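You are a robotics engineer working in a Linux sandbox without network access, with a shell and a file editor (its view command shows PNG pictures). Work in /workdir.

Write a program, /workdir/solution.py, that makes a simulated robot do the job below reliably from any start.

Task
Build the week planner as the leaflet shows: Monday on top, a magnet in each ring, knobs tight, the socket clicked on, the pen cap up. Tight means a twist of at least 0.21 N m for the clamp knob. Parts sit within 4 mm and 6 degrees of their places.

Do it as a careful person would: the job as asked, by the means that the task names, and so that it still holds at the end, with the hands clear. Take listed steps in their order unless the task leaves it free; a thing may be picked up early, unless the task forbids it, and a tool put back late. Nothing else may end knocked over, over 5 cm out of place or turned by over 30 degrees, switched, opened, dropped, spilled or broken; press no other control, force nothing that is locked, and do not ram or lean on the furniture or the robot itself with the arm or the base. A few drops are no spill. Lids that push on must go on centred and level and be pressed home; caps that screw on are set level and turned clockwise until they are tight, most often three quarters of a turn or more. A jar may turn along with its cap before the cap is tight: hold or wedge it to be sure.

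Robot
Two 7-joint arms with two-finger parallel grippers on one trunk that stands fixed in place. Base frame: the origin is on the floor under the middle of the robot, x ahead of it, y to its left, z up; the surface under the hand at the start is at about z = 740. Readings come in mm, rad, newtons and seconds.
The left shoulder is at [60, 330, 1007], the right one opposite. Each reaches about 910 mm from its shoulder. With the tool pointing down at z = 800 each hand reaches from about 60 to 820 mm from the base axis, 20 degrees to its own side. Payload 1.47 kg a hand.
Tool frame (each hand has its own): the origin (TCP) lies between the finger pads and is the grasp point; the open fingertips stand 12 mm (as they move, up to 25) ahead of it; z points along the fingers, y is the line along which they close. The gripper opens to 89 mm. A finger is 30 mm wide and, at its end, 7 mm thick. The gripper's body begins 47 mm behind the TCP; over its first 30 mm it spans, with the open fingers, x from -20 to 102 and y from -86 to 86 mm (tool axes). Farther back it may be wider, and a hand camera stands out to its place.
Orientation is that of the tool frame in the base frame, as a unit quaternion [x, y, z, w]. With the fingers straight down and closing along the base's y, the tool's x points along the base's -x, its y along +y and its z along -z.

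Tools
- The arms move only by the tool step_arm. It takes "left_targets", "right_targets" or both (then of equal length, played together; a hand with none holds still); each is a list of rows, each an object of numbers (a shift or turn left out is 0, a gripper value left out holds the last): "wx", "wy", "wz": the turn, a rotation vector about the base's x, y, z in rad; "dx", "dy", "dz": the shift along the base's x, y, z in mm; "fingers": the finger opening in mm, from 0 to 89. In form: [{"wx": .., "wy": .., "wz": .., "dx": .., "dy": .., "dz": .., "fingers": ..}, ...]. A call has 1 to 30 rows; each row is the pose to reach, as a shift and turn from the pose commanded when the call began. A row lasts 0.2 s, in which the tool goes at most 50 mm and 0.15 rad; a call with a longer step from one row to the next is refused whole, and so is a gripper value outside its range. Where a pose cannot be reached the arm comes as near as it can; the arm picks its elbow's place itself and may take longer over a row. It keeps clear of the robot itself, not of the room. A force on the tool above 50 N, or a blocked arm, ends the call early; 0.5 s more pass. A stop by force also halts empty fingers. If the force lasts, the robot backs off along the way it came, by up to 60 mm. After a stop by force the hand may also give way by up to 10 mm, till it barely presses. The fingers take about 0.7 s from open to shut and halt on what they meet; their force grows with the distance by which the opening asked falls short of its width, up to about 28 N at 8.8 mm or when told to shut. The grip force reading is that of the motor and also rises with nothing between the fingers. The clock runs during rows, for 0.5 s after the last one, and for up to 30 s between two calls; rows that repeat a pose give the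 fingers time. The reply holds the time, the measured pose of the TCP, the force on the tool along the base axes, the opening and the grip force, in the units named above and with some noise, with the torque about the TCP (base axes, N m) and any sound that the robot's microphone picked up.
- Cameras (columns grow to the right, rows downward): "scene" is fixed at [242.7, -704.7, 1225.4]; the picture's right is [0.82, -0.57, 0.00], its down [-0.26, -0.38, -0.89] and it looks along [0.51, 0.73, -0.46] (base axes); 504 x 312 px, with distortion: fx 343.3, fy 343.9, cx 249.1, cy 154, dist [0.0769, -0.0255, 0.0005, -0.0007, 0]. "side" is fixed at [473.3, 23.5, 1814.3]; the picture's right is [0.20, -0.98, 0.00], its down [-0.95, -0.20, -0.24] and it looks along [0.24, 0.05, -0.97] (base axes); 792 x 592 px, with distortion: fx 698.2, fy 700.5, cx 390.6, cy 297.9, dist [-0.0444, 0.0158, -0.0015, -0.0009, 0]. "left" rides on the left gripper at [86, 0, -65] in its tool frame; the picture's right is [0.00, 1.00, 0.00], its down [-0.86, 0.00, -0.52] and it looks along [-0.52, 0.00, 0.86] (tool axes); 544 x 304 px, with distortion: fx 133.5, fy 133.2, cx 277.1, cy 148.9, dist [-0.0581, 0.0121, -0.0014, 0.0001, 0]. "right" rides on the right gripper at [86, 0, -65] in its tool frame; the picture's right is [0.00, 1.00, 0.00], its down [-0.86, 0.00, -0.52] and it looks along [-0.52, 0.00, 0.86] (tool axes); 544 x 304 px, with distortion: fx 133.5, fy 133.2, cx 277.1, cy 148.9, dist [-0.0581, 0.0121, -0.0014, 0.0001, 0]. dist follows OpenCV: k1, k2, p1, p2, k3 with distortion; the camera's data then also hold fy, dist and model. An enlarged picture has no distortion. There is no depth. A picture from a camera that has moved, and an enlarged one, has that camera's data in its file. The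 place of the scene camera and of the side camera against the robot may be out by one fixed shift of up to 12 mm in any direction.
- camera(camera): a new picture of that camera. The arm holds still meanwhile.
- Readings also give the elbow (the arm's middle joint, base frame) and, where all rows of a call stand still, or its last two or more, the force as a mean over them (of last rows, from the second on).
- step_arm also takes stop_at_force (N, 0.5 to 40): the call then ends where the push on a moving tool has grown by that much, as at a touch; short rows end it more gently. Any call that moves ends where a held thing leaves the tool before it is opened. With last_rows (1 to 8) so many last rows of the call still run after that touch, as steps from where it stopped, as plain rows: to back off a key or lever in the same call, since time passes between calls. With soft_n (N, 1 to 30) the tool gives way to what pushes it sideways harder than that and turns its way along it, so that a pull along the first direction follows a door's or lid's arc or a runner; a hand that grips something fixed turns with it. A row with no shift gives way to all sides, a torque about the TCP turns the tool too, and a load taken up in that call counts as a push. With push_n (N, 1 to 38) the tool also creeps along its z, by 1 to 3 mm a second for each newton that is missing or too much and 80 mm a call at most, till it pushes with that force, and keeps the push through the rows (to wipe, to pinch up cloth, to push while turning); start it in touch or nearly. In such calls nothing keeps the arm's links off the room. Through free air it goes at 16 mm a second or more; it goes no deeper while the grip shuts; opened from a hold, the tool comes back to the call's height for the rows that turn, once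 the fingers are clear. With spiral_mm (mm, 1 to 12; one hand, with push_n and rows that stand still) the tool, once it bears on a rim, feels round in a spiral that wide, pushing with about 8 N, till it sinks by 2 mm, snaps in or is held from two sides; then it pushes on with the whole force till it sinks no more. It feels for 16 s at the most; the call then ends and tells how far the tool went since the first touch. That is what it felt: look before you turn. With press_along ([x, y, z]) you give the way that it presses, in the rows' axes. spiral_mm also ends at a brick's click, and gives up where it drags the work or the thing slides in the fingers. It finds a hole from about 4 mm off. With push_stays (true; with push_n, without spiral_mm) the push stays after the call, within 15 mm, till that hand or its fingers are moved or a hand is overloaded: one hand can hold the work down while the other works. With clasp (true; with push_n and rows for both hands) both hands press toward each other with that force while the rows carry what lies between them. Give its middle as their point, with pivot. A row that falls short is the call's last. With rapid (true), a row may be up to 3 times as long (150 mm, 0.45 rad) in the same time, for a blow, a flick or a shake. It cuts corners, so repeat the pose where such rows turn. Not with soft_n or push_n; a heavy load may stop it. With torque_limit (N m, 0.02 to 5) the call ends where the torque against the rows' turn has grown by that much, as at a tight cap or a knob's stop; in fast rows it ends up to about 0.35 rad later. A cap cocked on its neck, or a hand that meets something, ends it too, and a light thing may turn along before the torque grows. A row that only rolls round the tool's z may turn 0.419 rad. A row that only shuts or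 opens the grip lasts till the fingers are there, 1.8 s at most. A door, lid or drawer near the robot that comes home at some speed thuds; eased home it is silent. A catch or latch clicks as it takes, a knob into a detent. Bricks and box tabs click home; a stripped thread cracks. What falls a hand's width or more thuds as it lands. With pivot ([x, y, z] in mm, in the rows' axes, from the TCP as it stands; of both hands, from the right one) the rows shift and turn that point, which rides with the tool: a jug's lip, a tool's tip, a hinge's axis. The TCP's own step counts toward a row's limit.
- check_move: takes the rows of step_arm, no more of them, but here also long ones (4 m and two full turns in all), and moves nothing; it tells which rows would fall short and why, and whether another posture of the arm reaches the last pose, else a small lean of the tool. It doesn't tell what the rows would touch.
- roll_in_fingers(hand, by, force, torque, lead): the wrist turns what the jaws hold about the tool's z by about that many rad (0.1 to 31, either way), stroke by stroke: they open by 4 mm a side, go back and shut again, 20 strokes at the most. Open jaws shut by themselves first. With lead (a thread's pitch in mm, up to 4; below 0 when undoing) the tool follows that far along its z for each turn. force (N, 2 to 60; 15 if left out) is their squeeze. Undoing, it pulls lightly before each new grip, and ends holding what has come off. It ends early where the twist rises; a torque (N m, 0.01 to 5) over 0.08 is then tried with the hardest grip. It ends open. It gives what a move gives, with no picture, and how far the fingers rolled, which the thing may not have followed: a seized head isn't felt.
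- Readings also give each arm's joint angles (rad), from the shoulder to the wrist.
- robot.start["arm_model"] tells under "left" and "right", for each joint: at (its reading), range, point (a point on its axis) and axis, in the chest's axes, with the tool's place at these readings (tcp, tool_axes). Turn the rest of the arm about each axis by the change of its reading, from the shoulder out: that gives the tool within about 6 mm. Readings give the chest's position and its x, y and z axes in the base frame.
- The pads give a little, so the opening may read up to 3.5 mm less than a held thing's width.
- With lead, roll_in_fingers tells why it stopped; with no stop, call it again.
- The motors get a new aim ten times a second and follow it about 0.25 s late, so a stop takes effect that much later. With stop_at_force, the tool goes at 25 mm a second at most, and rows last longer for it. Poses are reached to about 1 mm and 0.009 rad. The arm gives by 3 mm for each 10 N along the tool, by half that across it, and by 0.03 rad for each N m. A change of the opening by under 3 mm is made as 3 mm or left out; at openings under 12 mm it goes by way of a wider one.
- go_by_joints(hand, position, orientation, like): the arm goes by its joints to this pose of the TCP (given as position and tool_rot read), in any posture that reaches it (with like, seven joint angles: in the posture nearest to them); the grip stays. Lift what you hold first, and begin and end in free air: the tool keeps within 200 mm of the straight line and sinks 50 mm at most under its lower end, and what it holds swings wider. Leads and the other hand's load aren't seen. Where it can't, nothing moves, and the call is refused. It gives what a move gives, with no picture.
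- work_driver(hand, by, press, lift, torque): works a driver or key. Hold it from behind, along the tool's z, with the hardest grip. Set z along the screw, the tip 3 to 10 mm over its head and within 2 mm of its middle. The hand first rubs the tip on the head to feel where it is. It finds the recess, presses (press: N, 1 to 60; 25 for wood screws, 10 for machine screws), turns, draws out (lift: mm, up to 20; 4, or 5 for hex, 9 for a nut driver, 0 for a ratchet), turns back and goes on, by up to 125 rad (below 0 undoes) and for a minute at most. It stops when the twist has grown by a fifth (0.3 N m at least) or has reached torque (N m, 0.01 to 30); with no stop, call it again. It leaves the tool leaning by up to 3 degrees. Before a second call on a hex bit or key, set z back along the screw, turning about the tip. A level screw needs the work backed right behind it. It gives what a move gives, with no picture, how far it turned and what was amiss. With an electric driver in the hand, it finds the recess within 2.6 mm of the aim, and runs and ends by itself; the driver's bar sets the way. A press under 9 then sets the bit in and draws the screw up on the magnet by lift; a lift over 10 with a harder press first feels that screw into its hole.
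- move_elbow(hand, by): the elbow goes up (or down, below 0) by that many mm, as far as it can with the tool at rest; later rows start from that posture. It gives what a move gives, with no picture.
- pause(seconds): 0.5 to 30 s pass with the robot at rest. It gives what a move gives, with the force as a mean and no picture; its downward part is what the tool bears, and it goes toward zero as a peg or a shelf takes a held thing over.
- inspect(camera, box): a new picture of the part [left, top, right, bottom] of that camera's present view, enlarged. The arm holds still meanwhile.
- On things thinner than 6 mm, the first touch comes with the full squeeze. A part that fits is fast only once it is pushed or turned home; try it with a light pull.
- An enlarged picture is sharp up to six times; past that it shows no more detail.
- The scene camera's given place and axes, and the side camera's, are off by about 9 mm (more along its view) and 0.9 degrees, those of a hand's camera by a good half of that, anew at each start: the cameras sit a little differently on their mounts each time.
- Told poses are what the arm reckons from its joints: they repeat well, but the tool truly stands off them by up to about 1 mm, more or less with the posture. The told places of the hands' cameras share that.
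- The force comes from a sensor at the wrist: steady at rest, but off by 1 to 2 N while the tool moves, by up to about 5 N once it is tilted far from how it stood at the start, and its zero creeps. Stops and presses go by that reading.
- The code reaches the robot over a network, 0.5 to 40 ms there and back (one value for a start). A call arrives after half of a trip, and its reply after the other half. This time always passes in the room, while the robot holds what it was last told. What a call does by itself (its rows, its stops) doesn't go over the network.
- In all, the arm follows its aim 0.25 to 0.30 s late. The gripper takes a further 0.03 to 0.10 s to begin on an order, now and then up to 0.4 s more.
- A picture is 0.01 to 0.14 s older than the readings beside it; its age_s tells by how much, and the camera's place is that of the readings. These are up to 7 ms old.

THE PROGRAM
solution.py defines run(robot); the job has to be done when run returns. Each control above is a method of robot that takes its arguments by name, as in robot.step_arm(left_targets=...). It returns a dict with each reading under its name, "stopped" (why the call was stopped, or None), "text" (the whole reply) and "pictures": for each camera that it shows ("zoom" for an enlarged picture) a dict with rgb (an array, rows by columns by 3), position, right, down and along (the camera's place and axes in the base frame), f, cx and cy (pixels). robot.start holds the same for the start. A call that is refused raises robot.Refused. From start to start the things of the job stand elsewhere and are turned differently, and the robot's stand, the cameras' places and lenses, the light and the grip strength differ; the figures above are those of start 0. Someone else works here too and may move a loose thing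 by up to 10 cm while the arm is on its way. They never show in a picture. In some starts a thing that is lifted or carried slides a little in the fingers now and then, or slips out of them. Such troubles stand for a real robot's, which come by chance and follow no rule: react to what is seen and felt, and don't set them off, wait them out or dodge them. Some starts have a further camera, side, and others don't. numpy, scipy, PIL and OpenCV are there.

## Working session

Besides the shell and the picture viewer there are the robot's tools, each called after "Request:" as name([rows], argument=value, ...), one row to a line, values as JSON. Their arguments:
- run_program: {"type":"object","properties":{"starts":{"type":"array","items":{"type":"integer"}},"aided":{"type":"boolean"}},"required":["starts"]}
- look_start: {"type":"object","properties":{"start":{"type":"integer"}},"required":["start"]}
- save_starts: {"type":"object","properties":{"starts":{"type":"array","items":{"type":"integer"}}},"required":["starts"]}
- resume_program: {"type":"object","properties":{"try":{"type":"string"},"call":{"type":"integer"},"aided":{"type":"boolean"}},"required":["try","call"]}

Start 0 reads:
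t: 0.0
left_position: [399.1, 233.9, 1038.1]
left_tool_rot: [0.0, 1.0, 0.001, 0.001]
left_wrist_force: [0.0, 0.0, 0.0]
left_ft_torque: [0.0, 0.0, 0.0]
left_grip_width: 88.7
left_gripper_force: 0.1
left_joint angles: [1.421, -0.74, -0.834, 2.22, -0.527, 1.485, -2.354]
left_elbow: [72.8, 506.1, 1246.9]
right_position: [460.0, -50.7, 1034.5]
right_tool_rot: [0.0, 1.0, 0.0, 0.0]
right_wrist_force: [0.0, 0.0, 0.0]
right_ft_torque: [0.0, 0.0, 0.0]
right_grip_width: 88.7
right_gripper_force: 0.1
right_joint angles: [0.522, 0.03, 0.089, 1.813, -0.002, 1.299, -2.531]
right_elbow: [109.8, -295.9, 1297.9]
chest position: [-0.1, 0.1, 1007.0]
chest axes: [[1.0, 0.0, 0.0], [0.0, 1.0, 0.0], [0.0, 0.0, 1.0]]
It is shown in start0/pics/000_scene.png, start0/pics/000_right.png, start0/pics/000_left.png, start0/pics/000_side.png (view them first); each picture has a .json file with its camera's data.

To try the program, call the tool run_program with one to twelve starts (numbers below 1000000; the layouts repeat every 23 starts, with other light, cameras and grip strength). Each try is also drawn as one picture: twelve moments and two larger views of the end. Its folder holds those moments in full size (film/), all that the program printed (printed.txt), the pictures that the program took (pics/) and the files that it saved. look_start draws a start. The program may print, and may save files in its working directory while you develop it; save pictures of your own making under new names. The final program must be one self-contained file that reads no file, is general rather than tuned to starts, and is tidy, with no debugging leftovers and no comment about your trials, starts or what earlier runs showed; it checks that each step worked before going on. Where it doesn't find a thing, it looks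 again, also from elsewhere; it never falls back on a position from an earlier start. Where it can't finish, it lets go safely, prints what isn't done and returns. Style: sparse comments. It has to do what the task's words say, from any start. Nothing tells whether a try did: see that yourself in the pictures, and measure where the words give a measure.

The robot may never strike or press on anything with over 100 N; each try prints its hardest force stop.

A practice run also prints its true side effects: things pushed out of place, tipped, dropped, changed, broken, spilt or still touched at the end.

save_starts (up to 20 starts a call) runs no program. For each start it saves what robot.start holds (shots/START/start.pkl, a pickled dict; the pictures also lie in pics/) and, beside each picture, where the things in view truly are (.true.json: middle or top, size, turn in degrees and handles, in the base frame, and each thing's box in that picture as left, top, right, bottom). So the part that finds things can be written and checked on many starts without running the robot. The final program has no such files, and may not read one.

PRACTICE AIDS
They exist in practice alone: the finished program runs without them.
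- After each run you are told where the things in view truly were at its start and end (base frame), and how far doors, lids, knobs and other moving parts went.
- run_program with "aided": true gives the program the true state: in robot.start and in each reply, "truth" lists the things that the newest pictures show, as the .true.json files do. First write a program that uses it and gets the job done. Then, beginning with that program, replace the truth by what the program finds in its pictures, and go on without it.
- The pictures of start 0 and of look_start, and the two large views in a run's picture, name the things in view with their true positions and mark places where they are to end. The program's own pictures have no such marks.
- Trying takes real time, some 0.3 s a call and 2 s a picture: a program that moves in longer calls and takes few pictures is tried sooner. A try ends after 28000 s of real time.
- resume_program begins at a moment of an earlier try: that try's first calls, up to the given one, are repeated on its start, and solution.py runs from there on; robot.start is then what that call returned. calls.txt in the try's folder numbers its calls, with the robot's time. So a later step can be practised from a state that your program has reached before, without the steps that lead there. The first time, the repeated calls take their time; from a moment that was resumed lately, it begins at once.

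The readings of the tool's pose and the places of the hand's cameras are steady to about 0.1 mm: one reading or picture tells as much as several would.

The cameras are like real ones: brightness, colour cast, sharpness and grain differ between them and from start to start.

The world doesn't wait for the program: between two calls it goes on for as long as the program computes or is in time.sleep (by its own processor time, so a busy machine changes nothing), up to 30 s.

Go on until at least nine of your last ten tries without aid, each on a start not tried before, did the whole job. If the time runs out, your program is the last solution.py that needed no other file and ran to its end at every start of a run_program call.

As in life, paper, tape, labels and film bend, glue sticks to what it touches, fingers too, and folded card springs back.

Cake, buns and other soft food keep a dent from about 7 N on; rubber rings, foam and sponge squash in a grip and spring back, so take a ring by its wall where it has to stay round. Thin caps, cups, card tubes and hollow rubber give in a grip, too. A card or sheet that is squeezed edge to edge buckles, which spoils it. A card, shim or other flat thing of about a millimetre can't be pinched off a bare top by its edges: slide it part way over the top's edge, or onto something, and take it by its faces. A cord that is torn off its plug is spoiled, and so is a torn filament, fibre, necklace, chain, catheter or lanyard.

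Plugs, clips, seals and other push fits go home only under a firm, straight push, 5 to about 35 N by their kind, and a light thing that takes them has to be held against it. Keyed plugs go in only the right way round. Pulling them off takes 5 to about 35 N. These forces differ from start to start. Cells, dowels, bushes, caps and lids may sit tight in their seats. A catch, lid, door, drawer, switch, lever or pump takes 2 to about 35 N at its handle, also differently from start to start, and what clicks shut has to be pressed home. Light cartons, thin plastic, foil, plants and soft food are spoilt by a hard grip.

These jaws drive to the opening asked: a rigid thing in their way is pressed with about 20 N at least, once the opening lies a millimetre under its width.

```bash
cd /workdir; ls -laR . | head -50; for f in start0/pics/*.json; do echo $f; cat $f; echo; done; nproc; free -g; python3 -V; pip list 2>/dev/null
```

```text
.:
total 16
drwxr-xr-x  4 agent agent 4096 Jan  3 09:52 .
drwxr-xr-x 22 root  root  4096 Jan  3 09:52 ..
drwxr-xr-x  2 agent agent 4096 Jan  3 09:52 pics
drwxr-xr-x  3 agent agent 4096 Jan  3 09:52 start0

./pics:
total 8
drwxr-xr-x 2 agent agent 4096 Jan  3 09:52 .
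drwxr-xr-x 4 agent agent 4096 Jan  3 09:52 ..

./start0:
total 12
drwxr-xr-x 3 agent agent 4096 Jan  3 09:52 .
drwxr-xr-x 4 agent agent 4096 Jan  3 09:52 ..
drwxr-xr-x 2 agent agent 4096 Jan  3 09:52 pics

./start0/pics:
total 1308
drwxr-xr-x 2 agent agent   4096 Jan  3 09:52 .
drwxr-xr-x 3 agent agent   4096 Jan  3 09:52 ..
-rw-r--r-- 1 agent agent    271 Jan  1  1970 000_left.json
-rw-r--r-- 1 agent agent 233520 Jan  1  1970 000_left.png
-rw-r--r-- 1 agent agent    273 Jan  1  1970 000_right.json
-rw-r--r-- 1 agent agent 274443 Jan  1  1970 000_right.png
-rw-r--r-- 1 agent agent    275 Jan  1  1970 000_scene.json
-rw-r--r-- 1 agent agent 235508 Jan  1  1970 000_scene.png
-rw-r--r-- 1 agent agent    275 Jan  1  1970 000_side.json
-rw-r--r-- 1 agent agent 560775 Jan  1  1970 000_side.png
start0/pics/000_left.json
{"position": [312.0, 233.0, 1102.1], "right": [-0.001, 1.0, -0.0001], "down": [0.8556, 0.001, 0.5178], "along": [0.5178, 0.0004, -0.8556], "f": 133.5, "cx": 277.1, "cy": 148.9, "fy": 133.2, "dist": [-0.0581, 0.0121, -0.0014, 0.0001, 0], "model": "radial", "age_s": 0.091}
start0/pics/000_right.json
{"position": [374.2, -51.4, 1099.3], "right": [-0.0007, 1.0, -0.0005], "down": [0.8561, 0.0009, 0.5169], "along": [0.5169, -0.0001, -0.8561], "f": 133.5, "cx": 277.1, "cy": 148.9, "fy": 133.2, "dist": [-0.0581, 0.0121, -0.0014, 0.0001, 0], "model": "radial", "age_s": 0.09}
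start0/pics/000_scene.json
{"position": [242.7, -704.7, 1225.4], "right": [0.8207, -0.5714, 0.0], "down": [-0.263, -0.3777, -0.8878], "along": [0.5073, 0.7286, -0.4602], "f": 343.3, "cx": 249.1, "cy": 154.0, "fy": 343.9, "dist": [0.0769, -0.0255, 0.0005, -0.0007, 0], "model": "radial", "age_s": 0.095}
start0/pics/000_side.json
{"position": [473.3, 23.5, 1814.3], "right": [0.2043, -0.9789, 0.0], "down": [-0.9502, -0.1983, -0.2404], "along": [0.2353, 0.0491, -0.9707], "f": 698.2, "cx": 390.6, "cy": 297.9, "fy": 700.5, "dist": [-0.0444, 0.0158, -0.0015, -0.0009, 0], "model": "radial", "age_s": 0.088}
2
               total        used        free      shared  buff/cache   available
Mem:               3           0           3           0           0           3
Swap:              0           0           0
Python 3.13.15
```

View /workdir/start0/pics/000_scene.png

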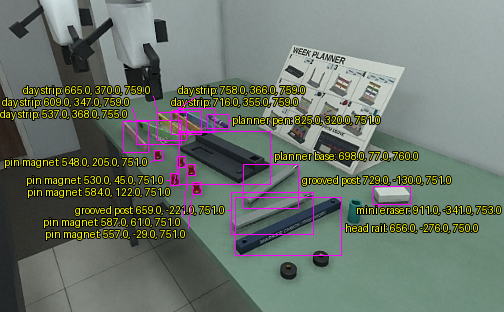

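View /workdir/start0/pics/000_side.png

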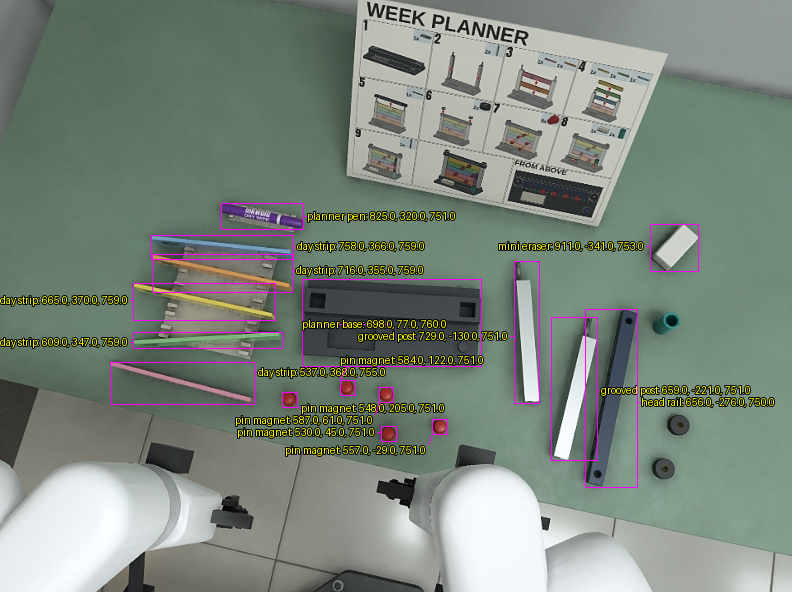

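View /workdir/start0/pics/000_right.png

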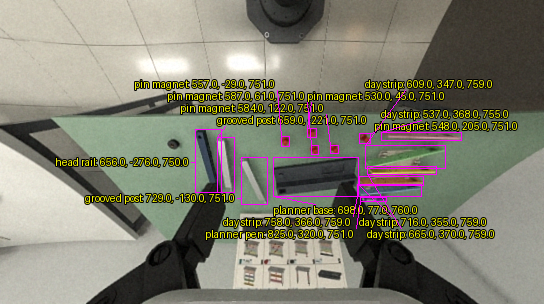

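View /workdir/start0/pics/000_left.png

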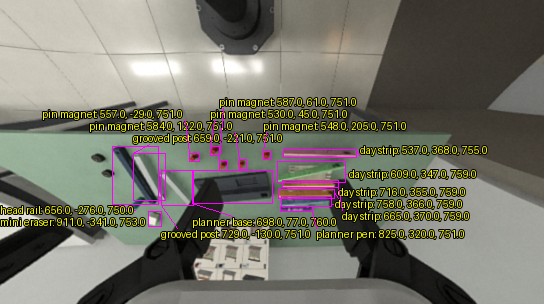

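Request:
save_starts(starts=[0,1,2,3,4,5,6,7,8,9,10,11,12,13,14,15,16,17,18,19])

```text
shots/0: start.pkl, pics/000_scene.true.json, pics/000_right.true.json, pics/000_left.true.json, pics/000_side.true.json
shots/1: start.pkl, pics/000_scene.true.json, pics/000_right.true.json, pics/000_left.true.json, pics/000_side.true.json
shots/2: start.pkl, pics/000_scene.true.json, pics/000_right.true.json, pics/000_left.true.json, pics/000_side.true.json
shots/3: start.pkl, pics/000_scene.true.json, pics/000_right.true.json, pics/000_left.true.json, pics/000_side.true.json
shots/4: start.pkl, pics/000_scene.true.json, pics/000_right.true.json, pics/000_left.true.json, pics/000_side.true.json
shots/5: start.pkl, pics/000_scene.true.json, pics/000_right.true.json, pics/000_left.true.json, pics/000_side.true.json
shots/6: start.pkl, pics/000_scene.true.json, pics/000_right.true.json, pics/000_left.true.json, pics/000_side.true.json
shots/7: start.pkl, pics/000_scene.true.json, pics/000_right.true.json, pics/000_left.true.json, pics/000_side.true.json
shots/8: start.pkl, pics/000_scene.true.json, pics/000_right.true.json, pics/000_left.true.json, pics/000_side.true.json
shots/9: start.pkl, pics/000_scene.true.json, pics/000_right.true.json, pics/000_left.true.json, pics/000_side.true.json
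shots/10: start.pkl, pics/000_scene.true.json, pics/000_right.true.json, pics/000_left.true.json, pics/000_side.true.json
shots/11: start.pkl, pics/000_scene.true.json, pics/000_right.true.json, pics/000_left.true.json, pics/000_side.true.json
shots/12: start.pkl, pics/000_scene.true.json, pics/000_right.true.json, pics/000_left.true.json, pics/000_side.true.json
shots/13: start.pkl, pics/000_scene.true.json, pics/000_right.true.json, pics/000_left.true.json, pics/000_side.true.json
shots/14: start.pkl, pics/000_scene.true.json, pics/000_right.true.json, pics/000_left.true.json, pics/000_side.true.json
shots/15: start.pkl, pics/000_scene.true.json, pics/000_right.true.json, pics/000_left.true.json, pics/000_side.true.json
shots/16: start.pkl, pics/000_scene.true.json, pics/000_right.true.json, pics/000_left.true.json, pics/000_side.true.json
shots/17: start.pkl, pics/000_scene.true.json, pics/000_right.true.json, pics/000_left.true.json, pics/000_side.true.json
shots/18: start.pkl, pics/000_scene.true.json, pics/000_right.true.json, pics/000_left.true.json, pics/000_side.true.json
shots/19: start.pkl, pics/000_scene.true.json, pics/000_right.true.json, pics/000_left.true.json, pics/000_side.true.json
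```

```bash
cd /workdir; ls -R shots | head -40; python3 -c "
import numpy, scipy, cv2, PIL; print(numpy.__version__, scipy.__version__, cv2.__version__, PIL.__version__)"; which gcc g++ cc; python3 -c "import matplotlib"
```

```text
shots:
0
1
10
11
12
13
14
15
16
17
18
19
2
3
4
5
6
7
8
9

shots/0:
pics
start.pkl

shots/0/pics:
000_left.json
000_left.png
000_left.true.json
000_right.json
000_right.png
000_right.true.json
000_scene.json
000_scene.png
000_scene.true.json
000_side.json
000_side.png
000_side.true.json

2.3.5 1.16.1 4.12.0 12.3.0which: no gcc in (/usr/local/sbin:/usr/local/bin:/usr/sbin:/usr/bin:/sbin:/bin)
which: no g++ in (/usr/local/sbin:/usr/local/bin:/usr/sbin:/usr/bin:/sbin:/bin)
which: no cc in (/usr/local/sbin:/usr/local/bin:/usr/sbin:/usr/bin:/sbin:/bin)
Traceback (most recent call last):
  File "<string>", line 1, in <module>
    import matplotlib
ModuleNotFoundError: No module named 'matplotlib'
```

Request:
save_starts(starts=[20,21,22,23,24,25,26,27,28,29])

```text
shots/20: start.pkl, pics/000_scene.true.json, pics/000_right.true.json, pics/000_left.true.json, pics/000_side.true.json
shots/21: start.pkl, pics/000_scene.true.json, pics/000_right.true.json, pics/000_left.true.json, pics/000_side.true.json
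shots/22: start.pkl, pics/000_scene.true.json, pics/000_right.true.json, pics/000_left.true.json, pics/000_side.true.json
shots/23: start.pkl, pics/000_scene.true.json, pics/000_right.true.json, pics/000_left.true.json, pics/000_side.true.json
shots/24: start.pkl, pics/000_scene.true.json, pics/000_right.true.json, pics/000_left.true.json, pics/000_side.true.json
shots/25: start.pkl, pics/000_scene.true.json, pics/000_right.true.json, pics/000_left.true.json, pics/000_side.true.json
shots/26: start.pkl, pics/000_scene.true.json, pics/000_right.true.json, pics/000_left.true.json, pics/000_side.true.json
shots/27: start.pkl, pics/000_scene.true.json, pics/000_right.true.json, pics/000_left.true.json, pics/000_side.true.json
shots/28: start.pkl, pics/000_scene.true.json, pics/000_right.true.json, pics/000_left.true.json, pics/000_side.true.json
shots/29: start.pkl, pics/000_scene.true.json, pics/000_right.true.json, pics/000_left.true.json, pics/000_side.true.json
```

```bash
cd /workdir; cat shots/0/pics/000_side.true.json; echo; python3 -c "
import pickle
s=pickle.load(open('shots/0/start.pkl','rb'))
for k,v in s.items():
    if k=='pictures':
        for c,p in v.items(): print(c,{a:(b if a!='rgb' else b.shape) for a,b in p.items()})
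    else: print(k,v)
"
```

```text
{"time_s": 0.0, "things": [{"name": "planner base", "centre": [698.0, 77.0, 760.0], "size": [270.0, 120.0, 40.0], "yaw": -81.0, "tilt": 0, "foot_top_z": [740.0, 780.0], "box": [302, 279, 481, 366]}, {"name": "grooved post", "centre": [729.0, -130.0, 751.0], "size": [22.0, 22.0, 221.0], "yaw": -76.0, "tilt": 90, "foot_top_z": [740.0, 762.0], "box": [514, 261, 539, 403]}, {"name": "grooved post", "centre": [659.0, -221.0, 751.0], "size": [22.0, 22.0, 221.0], "yaw": -94.0, "tilt": 90, "foot_top_z": [740.0, 762.0], "box": [551, 317, 597, 460]}, {"name": "head rail", "centre": [656.0, -276.0, 750.0], "size": [270.0, 22.0, 20.0], "yaw": -3.0, "tilt": 0, "foot_top_z": [740.0, 760.0], "box": [585, 309, 637, 487]}, {"name": "day strip", "centre": [716.0, 355.0, 759.0], "size": [224.0, 6.0, 30.0], "yaw": -90.0, "tilt": 0, "foot_top_z": [744.0, 774.0], "box": [152, 254, 292, 292]}, {"name": "pin magnet", "centre": [548.0, 205.0, 751.0], "size": [22.0, 21.0, 23.0], "yaw": -91.0, "tilt": 0, "foot_top_z": [740.0, 763.0], "box": [282, 392, 297, 407]}, {"name": "day strip", "centre": [537.0, 368.0, 755.0], "size": [224.0, 6.0, 30.0], "yaw": -92.0, "tilt": 0, "foot_top_z": [740.0, 770.0], "box": [110, 362, 254, 404]}, {"name": "pin magnet", "centre": [584.0, 122.0, 751.0], "size": [22.0, 21.0, 23.0], "yaw": -78.0, "tilt": 0, "foot_top_z": [740.0, 763.0], "box": [340, 380, 355, 395]}, {"name": "day strip", "centre": [758.0, 366.0, 759.0], "size": [224.0, 6.0, 30.0], "yaw": -84.0, "tilt": 0, "foot_top_z": [744.0, 774.0], "box": [151, 235, 293, 259]}, {"name": "pin magnet", "centre": [530.0, 45.0, 751.0], "size": [22.0, 21.0, 23.0], "yaw": -82.0, "tilt": 0, "foot_top_z": [740.0, 763.0], "box": [381, 426, 396, 441]}, {"name": "day strip", "centre": [609.0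, 347.0, 759.0], "size": [224.0, 6.0, 30.0], "yaw": -74.0, "tilt": 0, "foot_top_z": [744.0, 774.0], "box": [133, 332, 282, 348]}, {"name": "pin magnet", "centre": [587.0, 61.0, 751.0], "size": [22.0, 21.0, 23.0], "yaw": -53.0, "tilt": 0, "foot_top_z": [740.0, 763.0], "box": [379, 387, 393, 402]}, {"name": "day strip", "centre": [665.0, 370.0, 759.0], "size": [224.0, 6.0, 30.0], "yaw": -90.0, "tilt": 0, "foot_top_z": [744.0, 774.0], "box": [133, 283, 275, 320]}, {"name": "pin magnet", "centre": [557.0, -29.0, 751.0], "size": [22.0, 21.0, 23.0], "yaw": -122.0, "tilt": 0, "foot_top_z": [740.0, 763.0], "box": [432, 419, 447, 434]}, {"name": "planner pen", "centre": [825.0, 320.0, 751.0], "size": [16.0, 16.0, 134.0], "yaw": -180.0, "tilt": 90, "foot_top_z": [743.0, 759.0], "box": [221, 203, 303, 229]}, {"name": "mini eraser", "centre": [911.0, -341.0, 753.0], "size": [71.0, 33.0, 27.0], "yaw": -33.0, "tilt": 0, "foot_top_z": [740.0, 767.0], "box": [650, 224, 698, 271]}]}
stopped None
text t: 0.0
left_position: [399.1, 233.9, 1038.1]
left_tool_rot: [0.0, 1.0, 0.001, 0.001]
left_wrist_force: [0.0, 0.0, 0.0]
left_ft_torque: [0.0, 0.0, 0.0]
left_grip_width: 88.7
left_gripper_force: 0.1
left_joint angles: [1.421, -0.74, -0.834, 2.22, -0.527, 1.485, -2.354]
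left_elbow: [72.8, 506.1, 1246.9]
right_position: [460.0, -50.7, 1034.5]
right_tool_rot: [0.0, 1.0, 0.0, 0.0]
right_wrist_force: [0.0, 0.0, 0.0]
right_ft_torque: [0.0, 0.0, 0.0]
right_grip_width: 88.7
right_gripper_force: 0.1
right_joint angles: [0.522, 0.03, 0.089, 1.813, -0.002, 1.299, -2.531]
right_elbow: [109.8, -295.9, 1297.9]
chest position: [-0.1, 0.1, 1007.0]
chest axes: [[1.0, 0.0, 0.0], [0.0, 1.0, 0.0], [0.0, 0.0, 1.0]]
t 0.0
left_position [399.1, 233.9, 1038.1]
left_tool_rot [0.0, 1.0, 0.001, 0.001]
left_wrist_force [0.0, 0.0, 0.0]
left_ft_torque [0.0, 0.0, 0.0]
left_grip_width 88.7
left_gripper_force 0.1
left_joint angles [1.421, -0.74, -0.834, 2.22, -0.527, 1.485, -2.354]
left_elbow [72.8, 506.1, 1246.9]
right_position [460.0, -50.7, 1034.5]
right_tool_rot [0.0, 1.0, 0.0, 0.0]
right_wrist_force [0.0, 0.0, 0.0]
right_ft_torque [0.0, 0.0, 0.0]
right_grip_width 88.7
right_gripper_force 0.1
right_joint angles [0.522, 0.03, 0.089, 1.813, -0.002, 1.299, -2.531]
right_elbow [109.8, -295.9, 1297.9]
chest position [-0.1, 0.1, 1007.0]
chest axes [[1.0, 0.0, 0.0], [0.0, 1.0, 0.0], [0.0, 0.0, 1.0]]
scene {'position': array([ 242.7, -704.7, 1225.4]), 'right': array([ 0.8207, -0.5714,  0.    ]), 'down': array([-0.263 , -0.3777, -0.8878]), 'along': array([ 0.5073,  0.7286, -0.4602]), 'f': 343.3, 'cx': 249.1, 'cy': 154.0, 'fy': 343.9, 'dist': array([ 0.0769, -0.0255,  0.0005, -0.0007,  0.    ]), 'model': 'radial', 'age_s': 0.095, 'rgb': (312, 504, 3)}
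right {'position': array([ 374.2,  -51.4, 1099.3]), 'right': array([-7.e-04,  1.e+00, -5.e-04]), 'down': array([0.8561, 0.0009, 0.5169]), 'along': array([ 5.169e-01, -1.000e-04, -8.561e-01]), 'f': 133.5, 'cx': 277.1, 'cy': 148.9, 'fy': 133.2, 'dist': array([-0.0581,  0.0121, -0.0014,  0.0001,  0.    ]), 'model': 'radial', 'age_s': 0.09, 'rgb': (304, 544, 3)}
left {'position': array([ 312. ,  233. , 1102.1]), 'right': array([-1.e-03,  1.e+00, -1.e-04]), 'down': array([0.8556, 0.001 , 0.5178]), 'along': array([ 5.178e-01,  4.000e-04, -8.556e-01]), 'f': 133.5, 'cx': 277.1, 'cy': 148.9, 'fy': 133.2, 'dist': array([-0.0581,  0.0121, -0.0014,  0.0001,  0.    ]), 'model': 'radial', 'age_s': 0.091, 'rgb': (304, 544, 3)}
side {'position': array([ 473.3,   23.5, 1814.3]), 'right': array([ 0.2043, -0.9789,  0.    ]), 'down': array([-0.9502, -0.1983, -0.2404]), 'along': array([ 0.2353,  0.0491, -0.9707]), 'f': 698.2, 'cx': 390.6, 'cy': 297.9, 'fy': 700.5, 'dist': array([-0.0444,  0.0158, -0.0015, -0.0009,  0.    ]), 'model': 'radial', 'age_s': 0.088, 'rgb': (592, 792, 3)}
arm_model {'left': {'at': [1.42, -0.74072, -0.83409, 2.22006, -0.52691, 1.48562, -2.3548], 'range': [[-3.05433, 3.05433], [-2.02458, 2.05949], [-3.05433, 3.05433], [-0.05236, 3.15905], [-3.05433, 3.05433], [-1.65806, 3.10669], [-3.05433, 3.05433]], 'point': [[60.0, 330.0, 0.0], [60.0, 330.0, 0.0], [30.3, 525.5, 216.2], [72.6, 505.6, 240.0], [345.3, 287.5, 277.7], [345.3, 287.5, 277.7], [399.1, 233.8, 180.7]], 'axis': [[0.0, 0.0, -1.0], [0.9887, 0.1502, 0.0], [0.1014, -0.6672, -0.7379], [0.5821, 0.6413, -0.4999], [-0.7039, 0.7052, 0.085], [0.7078, 0.7064, 0.0014], [-0.0011, -0.0009, 1.0]], 'slides': [False, False, False, False, False, False, False], 'tcp': [399.2, 233.9, 30.9], 'tool_axes': [[-1.0, -0.0003, -0.0011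], [-0.0003, 1.0, 0.0009], [0.0011, 0.0009, -1.0]]}, 'right': {'at': [0.5222, 0.02932, 0.08849, 1.81252, -0.00227, 1.2994, -2.53055], 'range': [[-3.05433, 3.05433], [-2.02458, 2.05949], [-3.05433, 3.05433], [-0.05236, 3.15905], [-3.05433, 3.05433], [-1.65806, 3.10669], [-3.05433, 3.05433]], 'point': [[60.0, -330.0, 0.0], [60.0, -330.0, 0.0], [67.4, -325.7, 292.9], [110.4, -295.6, 291.3], [397.7, -94.4, 274.3], [397.7, -94.4, 274.3], [460.0, -50.7, 177.4]], 'axis': [[0.0, 0.0, 1.0], [-0.4989, 0.8667, 0.0], [0.0254, 0.0146, 0.9996], [-0.5735, 0.8192, 0.0026], [0.7889, 0.5531, -0.2677], [-0.574, 0.8189, 0.0005], [0.0001, 0.0007, -1.0]], 'slides': [False, False, False, False, False, False, False], 'tcp': [460.0, -50.6, 27.6], 'tool_axes': [[-1.0, -0.0003, -0.0001], [-0.0003, 1.0, 0.0007], [0.0001, 0.0007, -1.0]]}}
```

View /workdir/shots/0/pics/000_side.png

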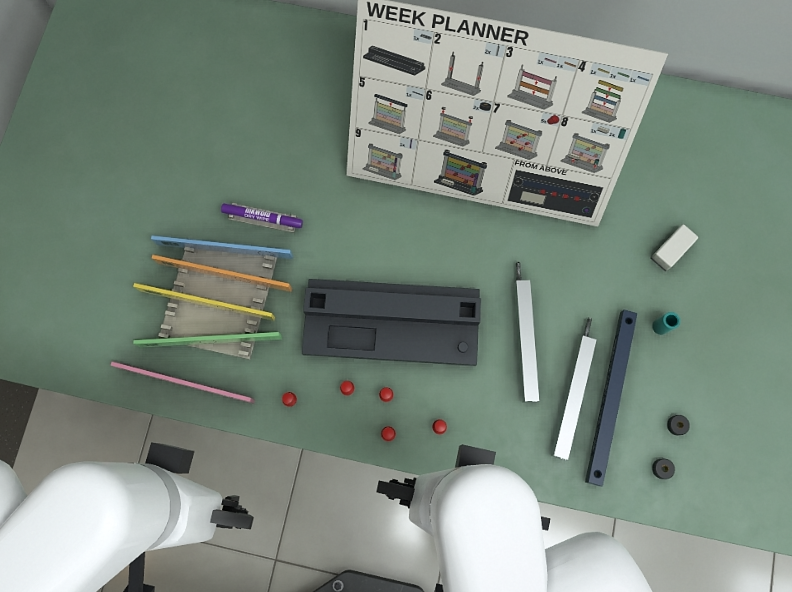

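```bash
cd /workdir; cat > solution.py <<'E'
def run(robot):
    for box in ([345,0,670,230],[355,15,470,100],[430,25,545,110],[500,35,600,120],[565,50,665,130],[350,70,450,140],[420,85,520,160],[485,95,585,165],[550,110,650,180],[345,120,445,195],[415,135,515,210],[500,155,610,228],
                [295,270,490,375],[105,190,305,410],[500,250,700,495],[640,215,710,345]):
        r=robot.inspect(camera='side',box=box)
        print(r['pictures']['zoom']['rgb'].shape, {k:v for k,v in r['pictures']['zoom'].items() if k!='rgb'}, r['t'] if 't' in r else r.keys())
    for box in ([260,40,390,175],[110,100,280,200],[220,150,420,290]):
        r=robot.inspect(camera='scene',box=box)
        print(r['pictures']['zoom']['rgb'].shape, r['text'])
E
python3 - <<'E'
import cv2, numpy as np, os
ims=[]
for s in range(24):
    im=cv2.imread(f'shots/{s}/pics/000_side.png')
    if im is None: im=np.zeros((592,792,3),np.uint8)
    im=cv2.resize(im,(528,395),interpolation=cv2.INTER_AREA); cv2.putText(im,str(s),(5,25),0,0.9,(0,255,255),2); ims.append(im)
os.makedirs('tmp',exist_ok=True)
for k in range(2):
    cv2.imwrite(f'tmp/side{k}.png',np.vstack([np.hstack(ims[k*12+i*3:k*12+i*3+3]) for i in range(4)]))
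E
for s in $(seq 0 29); do ls shots/$s/pics | grep -c side; done | tr '\n' ' '
```

```text
3 3 3 3 3 3 3 3 3 3 3 3 3 3 3 3 3 3 3 3 3 3 3 3 3 3 3 3 3 3 
```

Request:
run_program(starts=[0])

```text
start 0: the program ran to its end; ended at 0 s after 19 calls; force stops 0; side effects: none; picture: runs/003_start0/film.png
truly, at the start (base frame, mm): planner base middle [698.0, 77.0, 760.0], turned -81.0 degrees; grooved post middle [729.0, -130.0, 751.0], turned -76.0 degrees; grooved post middle [659.0, -221.0, 751.0], turned -94.0 degrees; head rail middle [656.0, -276.0, 750.0], turned -3.0 degrees; day strip middle [716.0, 355.0, 759.0], turned -90.0 degrees; pin magnet middle [548.0, 205.0, 751.0], turned -91.0 degrees; day strip middle [537.0, 368.0, 755.0], turned -92.0 degrees; pin magnet middle [584.0, 122.0, 751.0], turned -78.0 degrees; day strip middle [758.0, 366.0, 759.0], turned -84.0 degrees; pin magnet middle [530.0, 45.0, 751.0], turned -82.0 degrees; day strip middle [609.0, 347.0, 759.0], turned -74.0 degrees; pin magnet middle [587.0, 61.0, 751.0], turned -53.0 degrees; day strip middle [665.0, 370.0, 759.0], turned -90.0 degrees; pin magnet middle [557.0, -29.0, 751.0], turned -122.0 degrees; planner pen middle [825.0, 320.0, 751.0], turned -180.0 degrees; mini eraser middle [911.0, -341.0, 753.0], turned -33.0 degrees
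truly, at the end (base frame, mm): planner base middle [698.0, 77.0, 760.0], turned -81.0 degrees; grooved post middle [729.0, -130.0, 751.0], turned -76.0 degrees; grooved post middle [659.0, -221.0, 751.0], turned -94.0 degrees; head rail middle [656.0, -276.0, 750.0], turned -3.0 degrees; day strip middle [716.0, 355.0, 759.0], turned -90.0 degrees; pin magnet middle [548.0, 205.0, 751.0], turned -91.0 degrees; day strip middle [537.0, 368.0, 755.0], turned -92.0 degrees; pin magnet middle [584.0, 122.0, 751.0], turned -78.0 degrees; day strip middle [758.0, 366.0, 759.0], turned -84.0 degrees; pin magnet middle [530.0, 45.0, 751.0], turned -82.0 degrees; day strip middle [609.0, 347.0, 759.0], turned -74.0 degrees; pin magnet middle [587.0, 61.0, 751.0], turned -53.0 degrees; day strip middle [665.0, 370.0, 759.0], turned -90.0 degrees; pin magnet middle [557.0, -29.0, 751.0], turned -122.0 degrees; planner pen middle [825.0, 320.0, 751.0], turned -180.0 degrees; mini eraser middle [911.0, -341.0, 753.0], turned -33.0 degrees
([ 0.2043, -0.9789,  0.    ]), 'down': array([-0.9502, -0.1983, -0.2404]), 'along': array([ 0.2353,  0.0491, -0.9707]), 'f': 5466.3, 'cx': 361.0, 'cy': 1390.8, 'age_s': 0.094} dict_keys(['stopped', 'text', '7.83 times; it has an f, cx and cy of its own', 'pictures'])
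(588, 792, 3) {'position': array([ 473.3,   23.5, 1814.3]), 'right': array([ 0.2043, -0.9789,  0.    ]), 'down': array([-0.9502, -0.1983, -0.2404]), 'along': array([ 0.2353,  0.0491, -0.9707]), 'f': 5454.3, 'cx': -187.2, 'cy': 1272.0, 'age_s': 0.104} dict_keys(['stopped', 'text', '7.81 times; it has an f, cx and cy of its own', 'pictures'])
(588, 792, 3) {'position': array([ 473.3,   23.5, 1814.3]), 'right': array([ 0.2043, -0.9789,  0.    ]), 'down': array([-0.9502, -0.1983, -0.2404]), 'along': array([ 0.2353,  0.0491, -0.9707]), 'f': 4970.6, 'cx': -780.3, 'cy': 1051.4, 'age_s': 0.081} dict_keys(['stopped', 'text', '7.12 times; it has an f, cx and cy of its own', 'pictures'])
(588, 792, 3) {'position': array([ 473.3,   23.5, 1814.3]), 'right': array([ 0.2043, -0.9789,  0.    ]), 'down': array([-0.9502, -0.1983, -0.2404]), 'along': array([ 0.2353,  0.0491, -0.9707]), 'f': 2831.6, 'cx': 388.0, 'cy': 193.8, 'age_s': 0.091} dict_keys(['stopped', 'text', '4.06 times; it has an f, cx and cy of its own', 'pictures'])
(588, 792, 3) {'position': array([ 473.3,   23.5, 1814.3]), 'right': array([ 0.2043, -0.9789,  0.    ]), 'down': array([-0.9502, -0.1983, -0.2404]), 'along': array([ 0.2353,  0.0491, -0.9707]), 'f': 1857.1, 'cx': 892.4, 'cy': 287.4, 'age_s': 0.101} dict_keys(['stopped', 'text', '2.66 times; it has an f, cx and cy of its own', 'pictures'])
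(588, 792, 3) {'position': array([ 473.3,   23.5, 1814.3]), 'right': array([ 0.2043, -0.9789,  0.    ]), 'down': array([-0.9502, -0.1983, -0.2404]), 'along': array([ 0.2353,  0.0491, -0.9707]), 'f': 1659.0, 'cx': -106.9, 'cy': 113.7, 'age_s': 0.087} dict_keys(['stopped', 'text', '2.38 times; it has an f, cx and cy of its own', 'pictures'])
(588, 792, 3) {'position': array([ 473.3,   23.5, 1814.3]), 'right': array([ 0.2043, -0.9789,  0.    ]), 'down': array([-0.9502, -0.1983, -0.2404]), 'along': array([ 0.2353,  0.0491, -0.9707]), 'f': 3134.5, 'cx': -892.1, 'cy': 373.5, 'age_s': 0.097} dict_keys(['stopped', 'text', '4.49 times; it has an f, cx and cy of its own', 'pictures'])
(313, 504, 3) 2.33 times; it has an f, cx and cy of its own
(313, 504, 3) 2.99 times; it has an f, cx and cy of its own
(313, 504, 3) 2.26 times; it has an f, cx and cy of its own
```

```bash
cd /workdir; ls -R runs | head -100; cat runs/003_start0/calls.txt
```

```text
runs:
003_start0

runs/003_start0:
calls.txt
film
film.png
pics
printed.txt
solution.py

runs/003_start0/film:
00_0s.png
01_0s.png
02_0s.png
03_0s.png
04_0s.png
05_0s.png
06_0s.png
07_0s.png
08_0s.png
09_0s.png
10_0s.png
11_0s.png

runs/003_start0/pics:
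000_left.json
000_left.png
000_right.json
000_right.png
000_scene.json
000_scene.png
000_side.json
000_side.png
001_zoom.json
001_zoom.png
002_zoom.json
002_zoom.png
003_zoom.json
003_zoom.png
004_zoom.json
004_zoom.png
005_zoom.json
005_zoom.png
006_zoom.json
006_zoom.png
007_zoom.json
007_zoom.png
008_zoom.json
008_zoom.png
009_zoom.json
009_zoom.png
010_zoom.json
010_zoom.png
011_zoom.json
011_zoom.png
012_zoom.json
012_zoom.png
013_zoom.json
013_zoom.png
014_zoom.json
014_zoom.png
015_zoom.json
015_zoom.png
016_zoom.json
016_zoom.png
017_zoom.json
017_zoom.png
018_zoom.json
018_zoom.png
019_zoom.json
019_zoom.png
1 0.0 s inspect
2 0.1 s inspect
3 0.1 s inspect
4 0.1 s inspect
5 0.1 s inspect
6 0.1 s inspect
7 0.1 s inspect
8 0.1 s inspect
9 0.1 s inspect
10 0.1 s inspect
11 0.1 s inspect
12 0.2 s inspect
13 0.2 s inspect
14 0.2 s inspect
15 0.2 s inspect
16 0.2 s inspect
17 0.2 s inspect
18 0.2 s inspect
19 0.2 s inspect
```

View /workdir/tmp/side0.png

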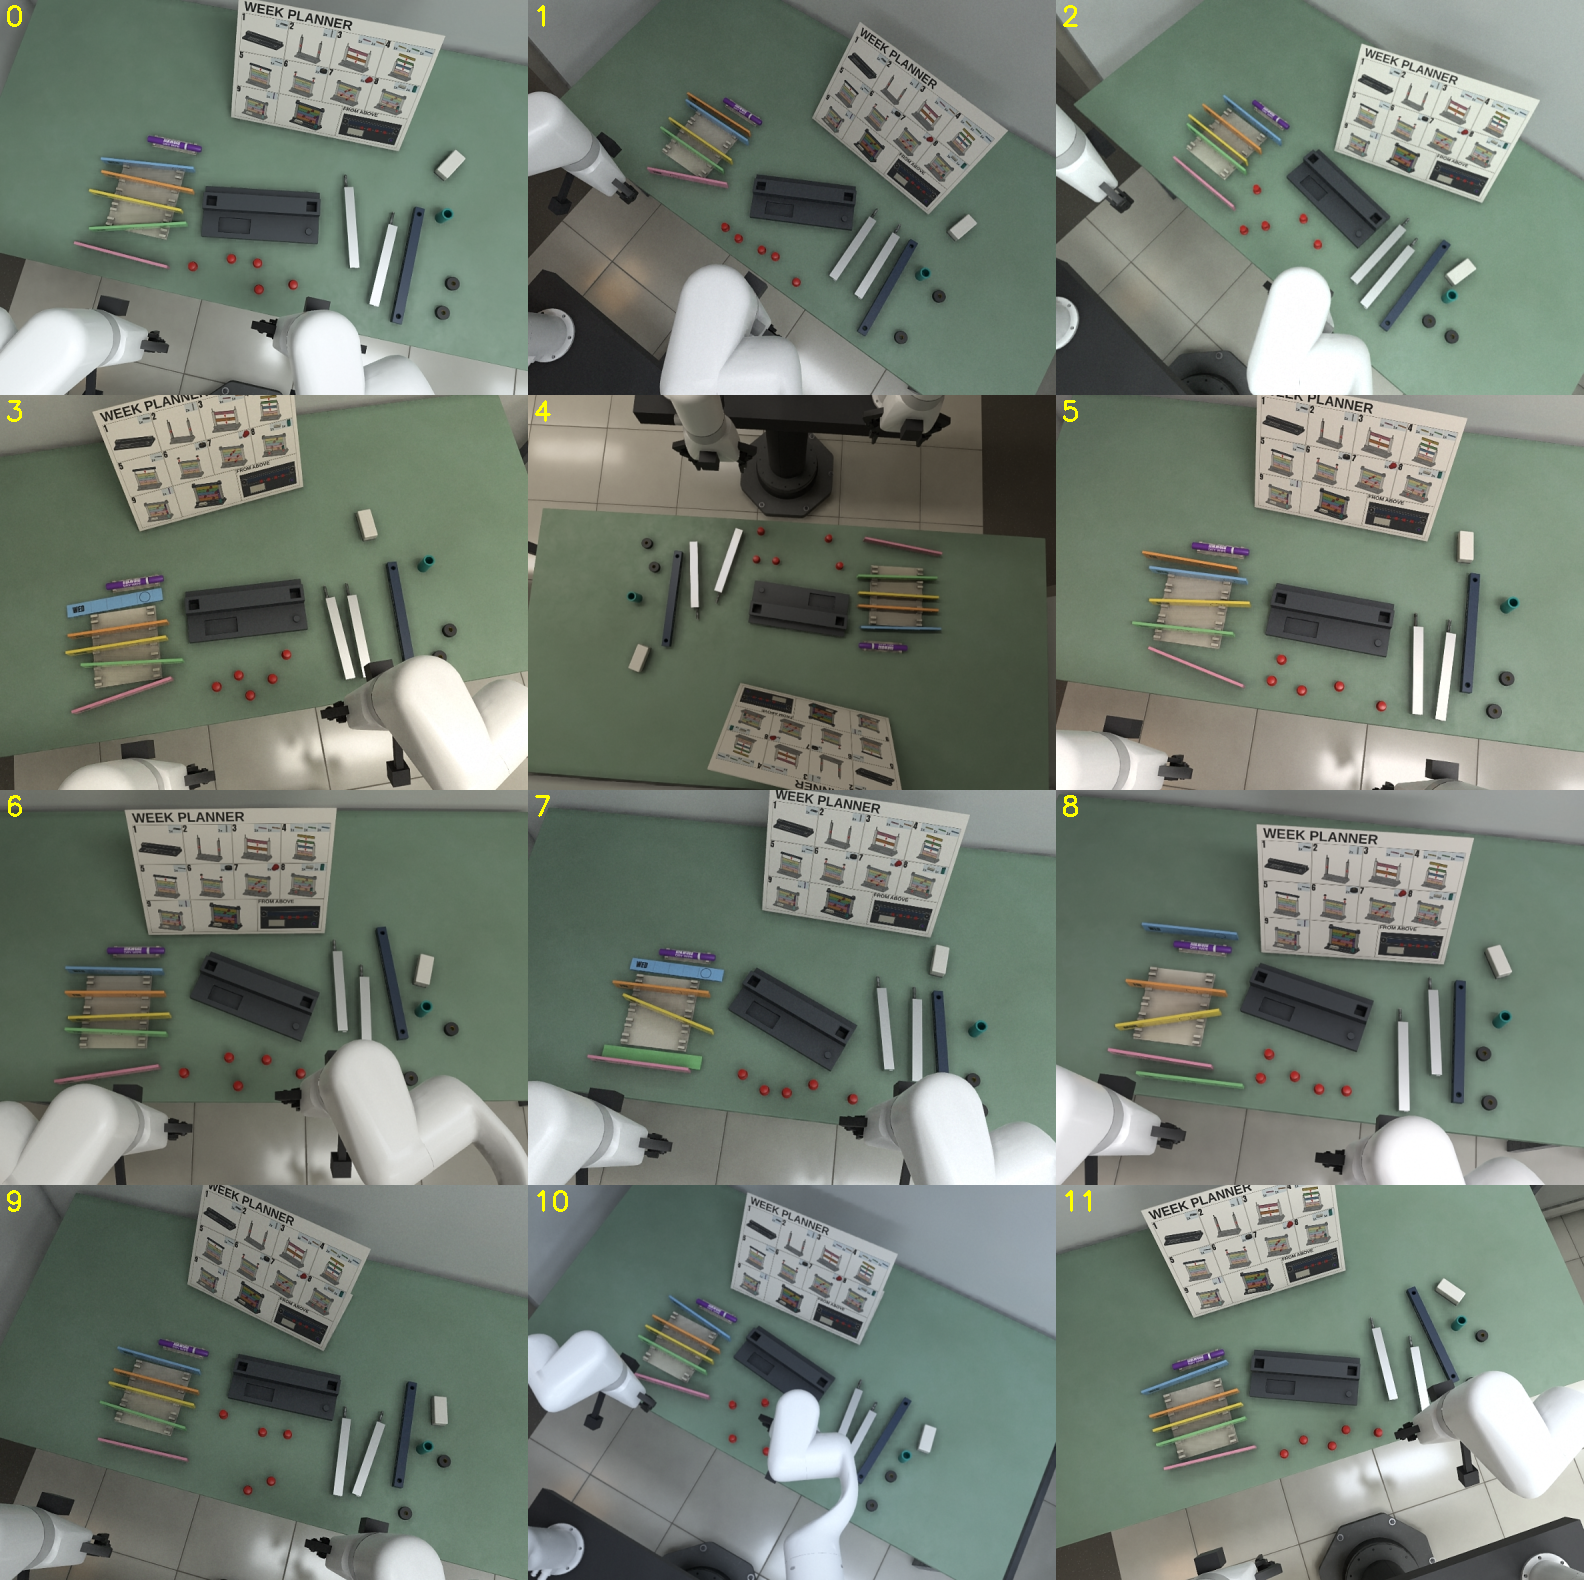

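View /workdir/tmp/side1.png

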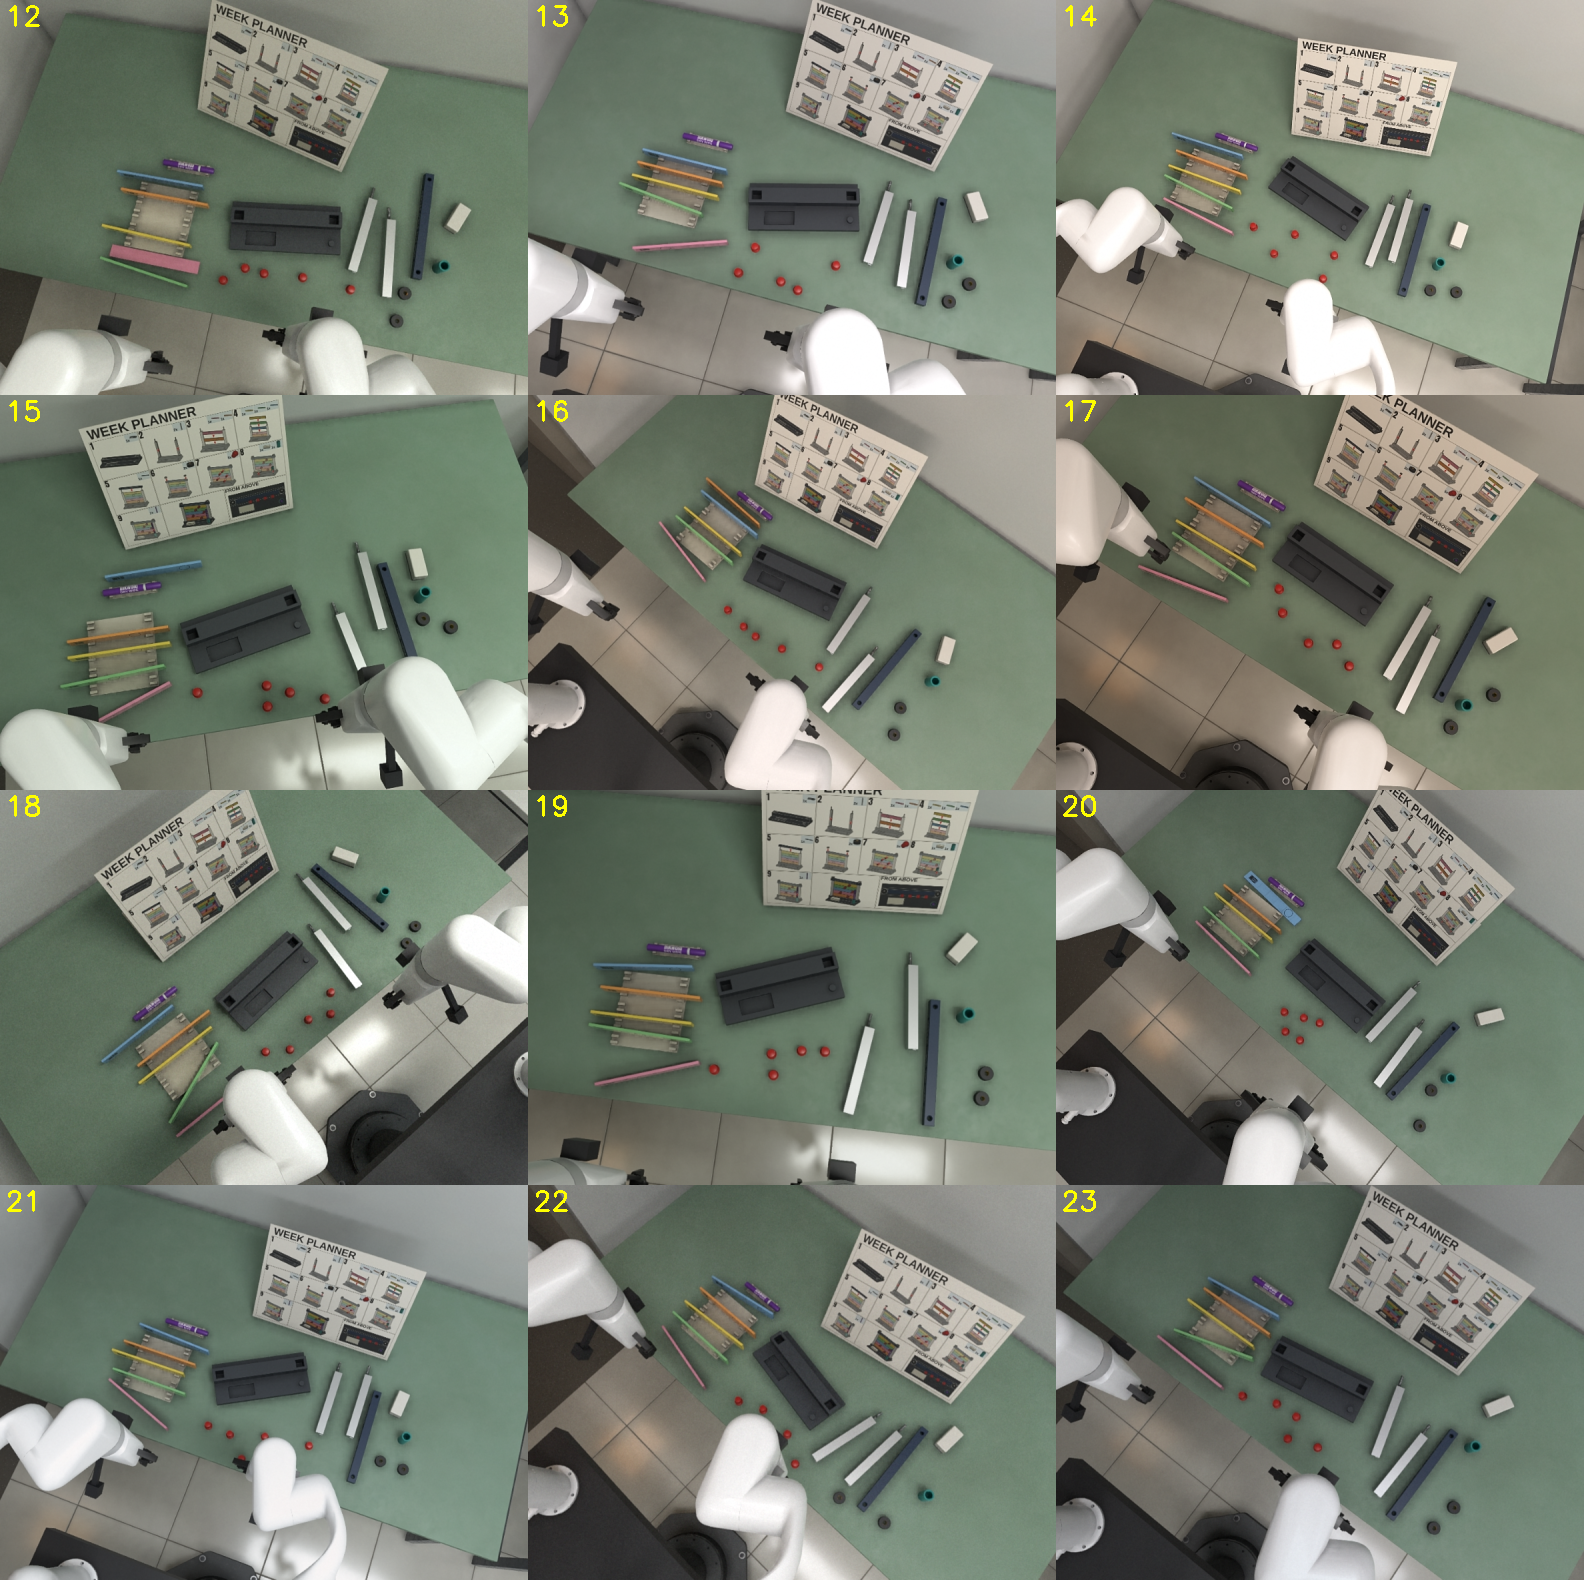

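```bash
cd /workdir; python3 - <<'E'
import cv2, numpy as np
ims=[cv2.imread(f'runs/003_start0/pics/{i:03d}_zoom.png') for i in range(2,13)]
cv2.imwrite('tmp/a.png',np.vstack([np.hstack(ims[0:2]),np.hstack(ims[2:4])]))
cv2.imwrite('tmp/b.png',np.vstack([np.hstack(ims[4:6]),np.hstack(ims[6:8])]))
cv2.imwrite('tmp/c.png',np.vstack([np.hstack(ims[8:10]),np.hstack([ims[10],cv2.imread('runs/003_start0/pics/013_zoom.png')])]))
E
```

```text
(no output)
```

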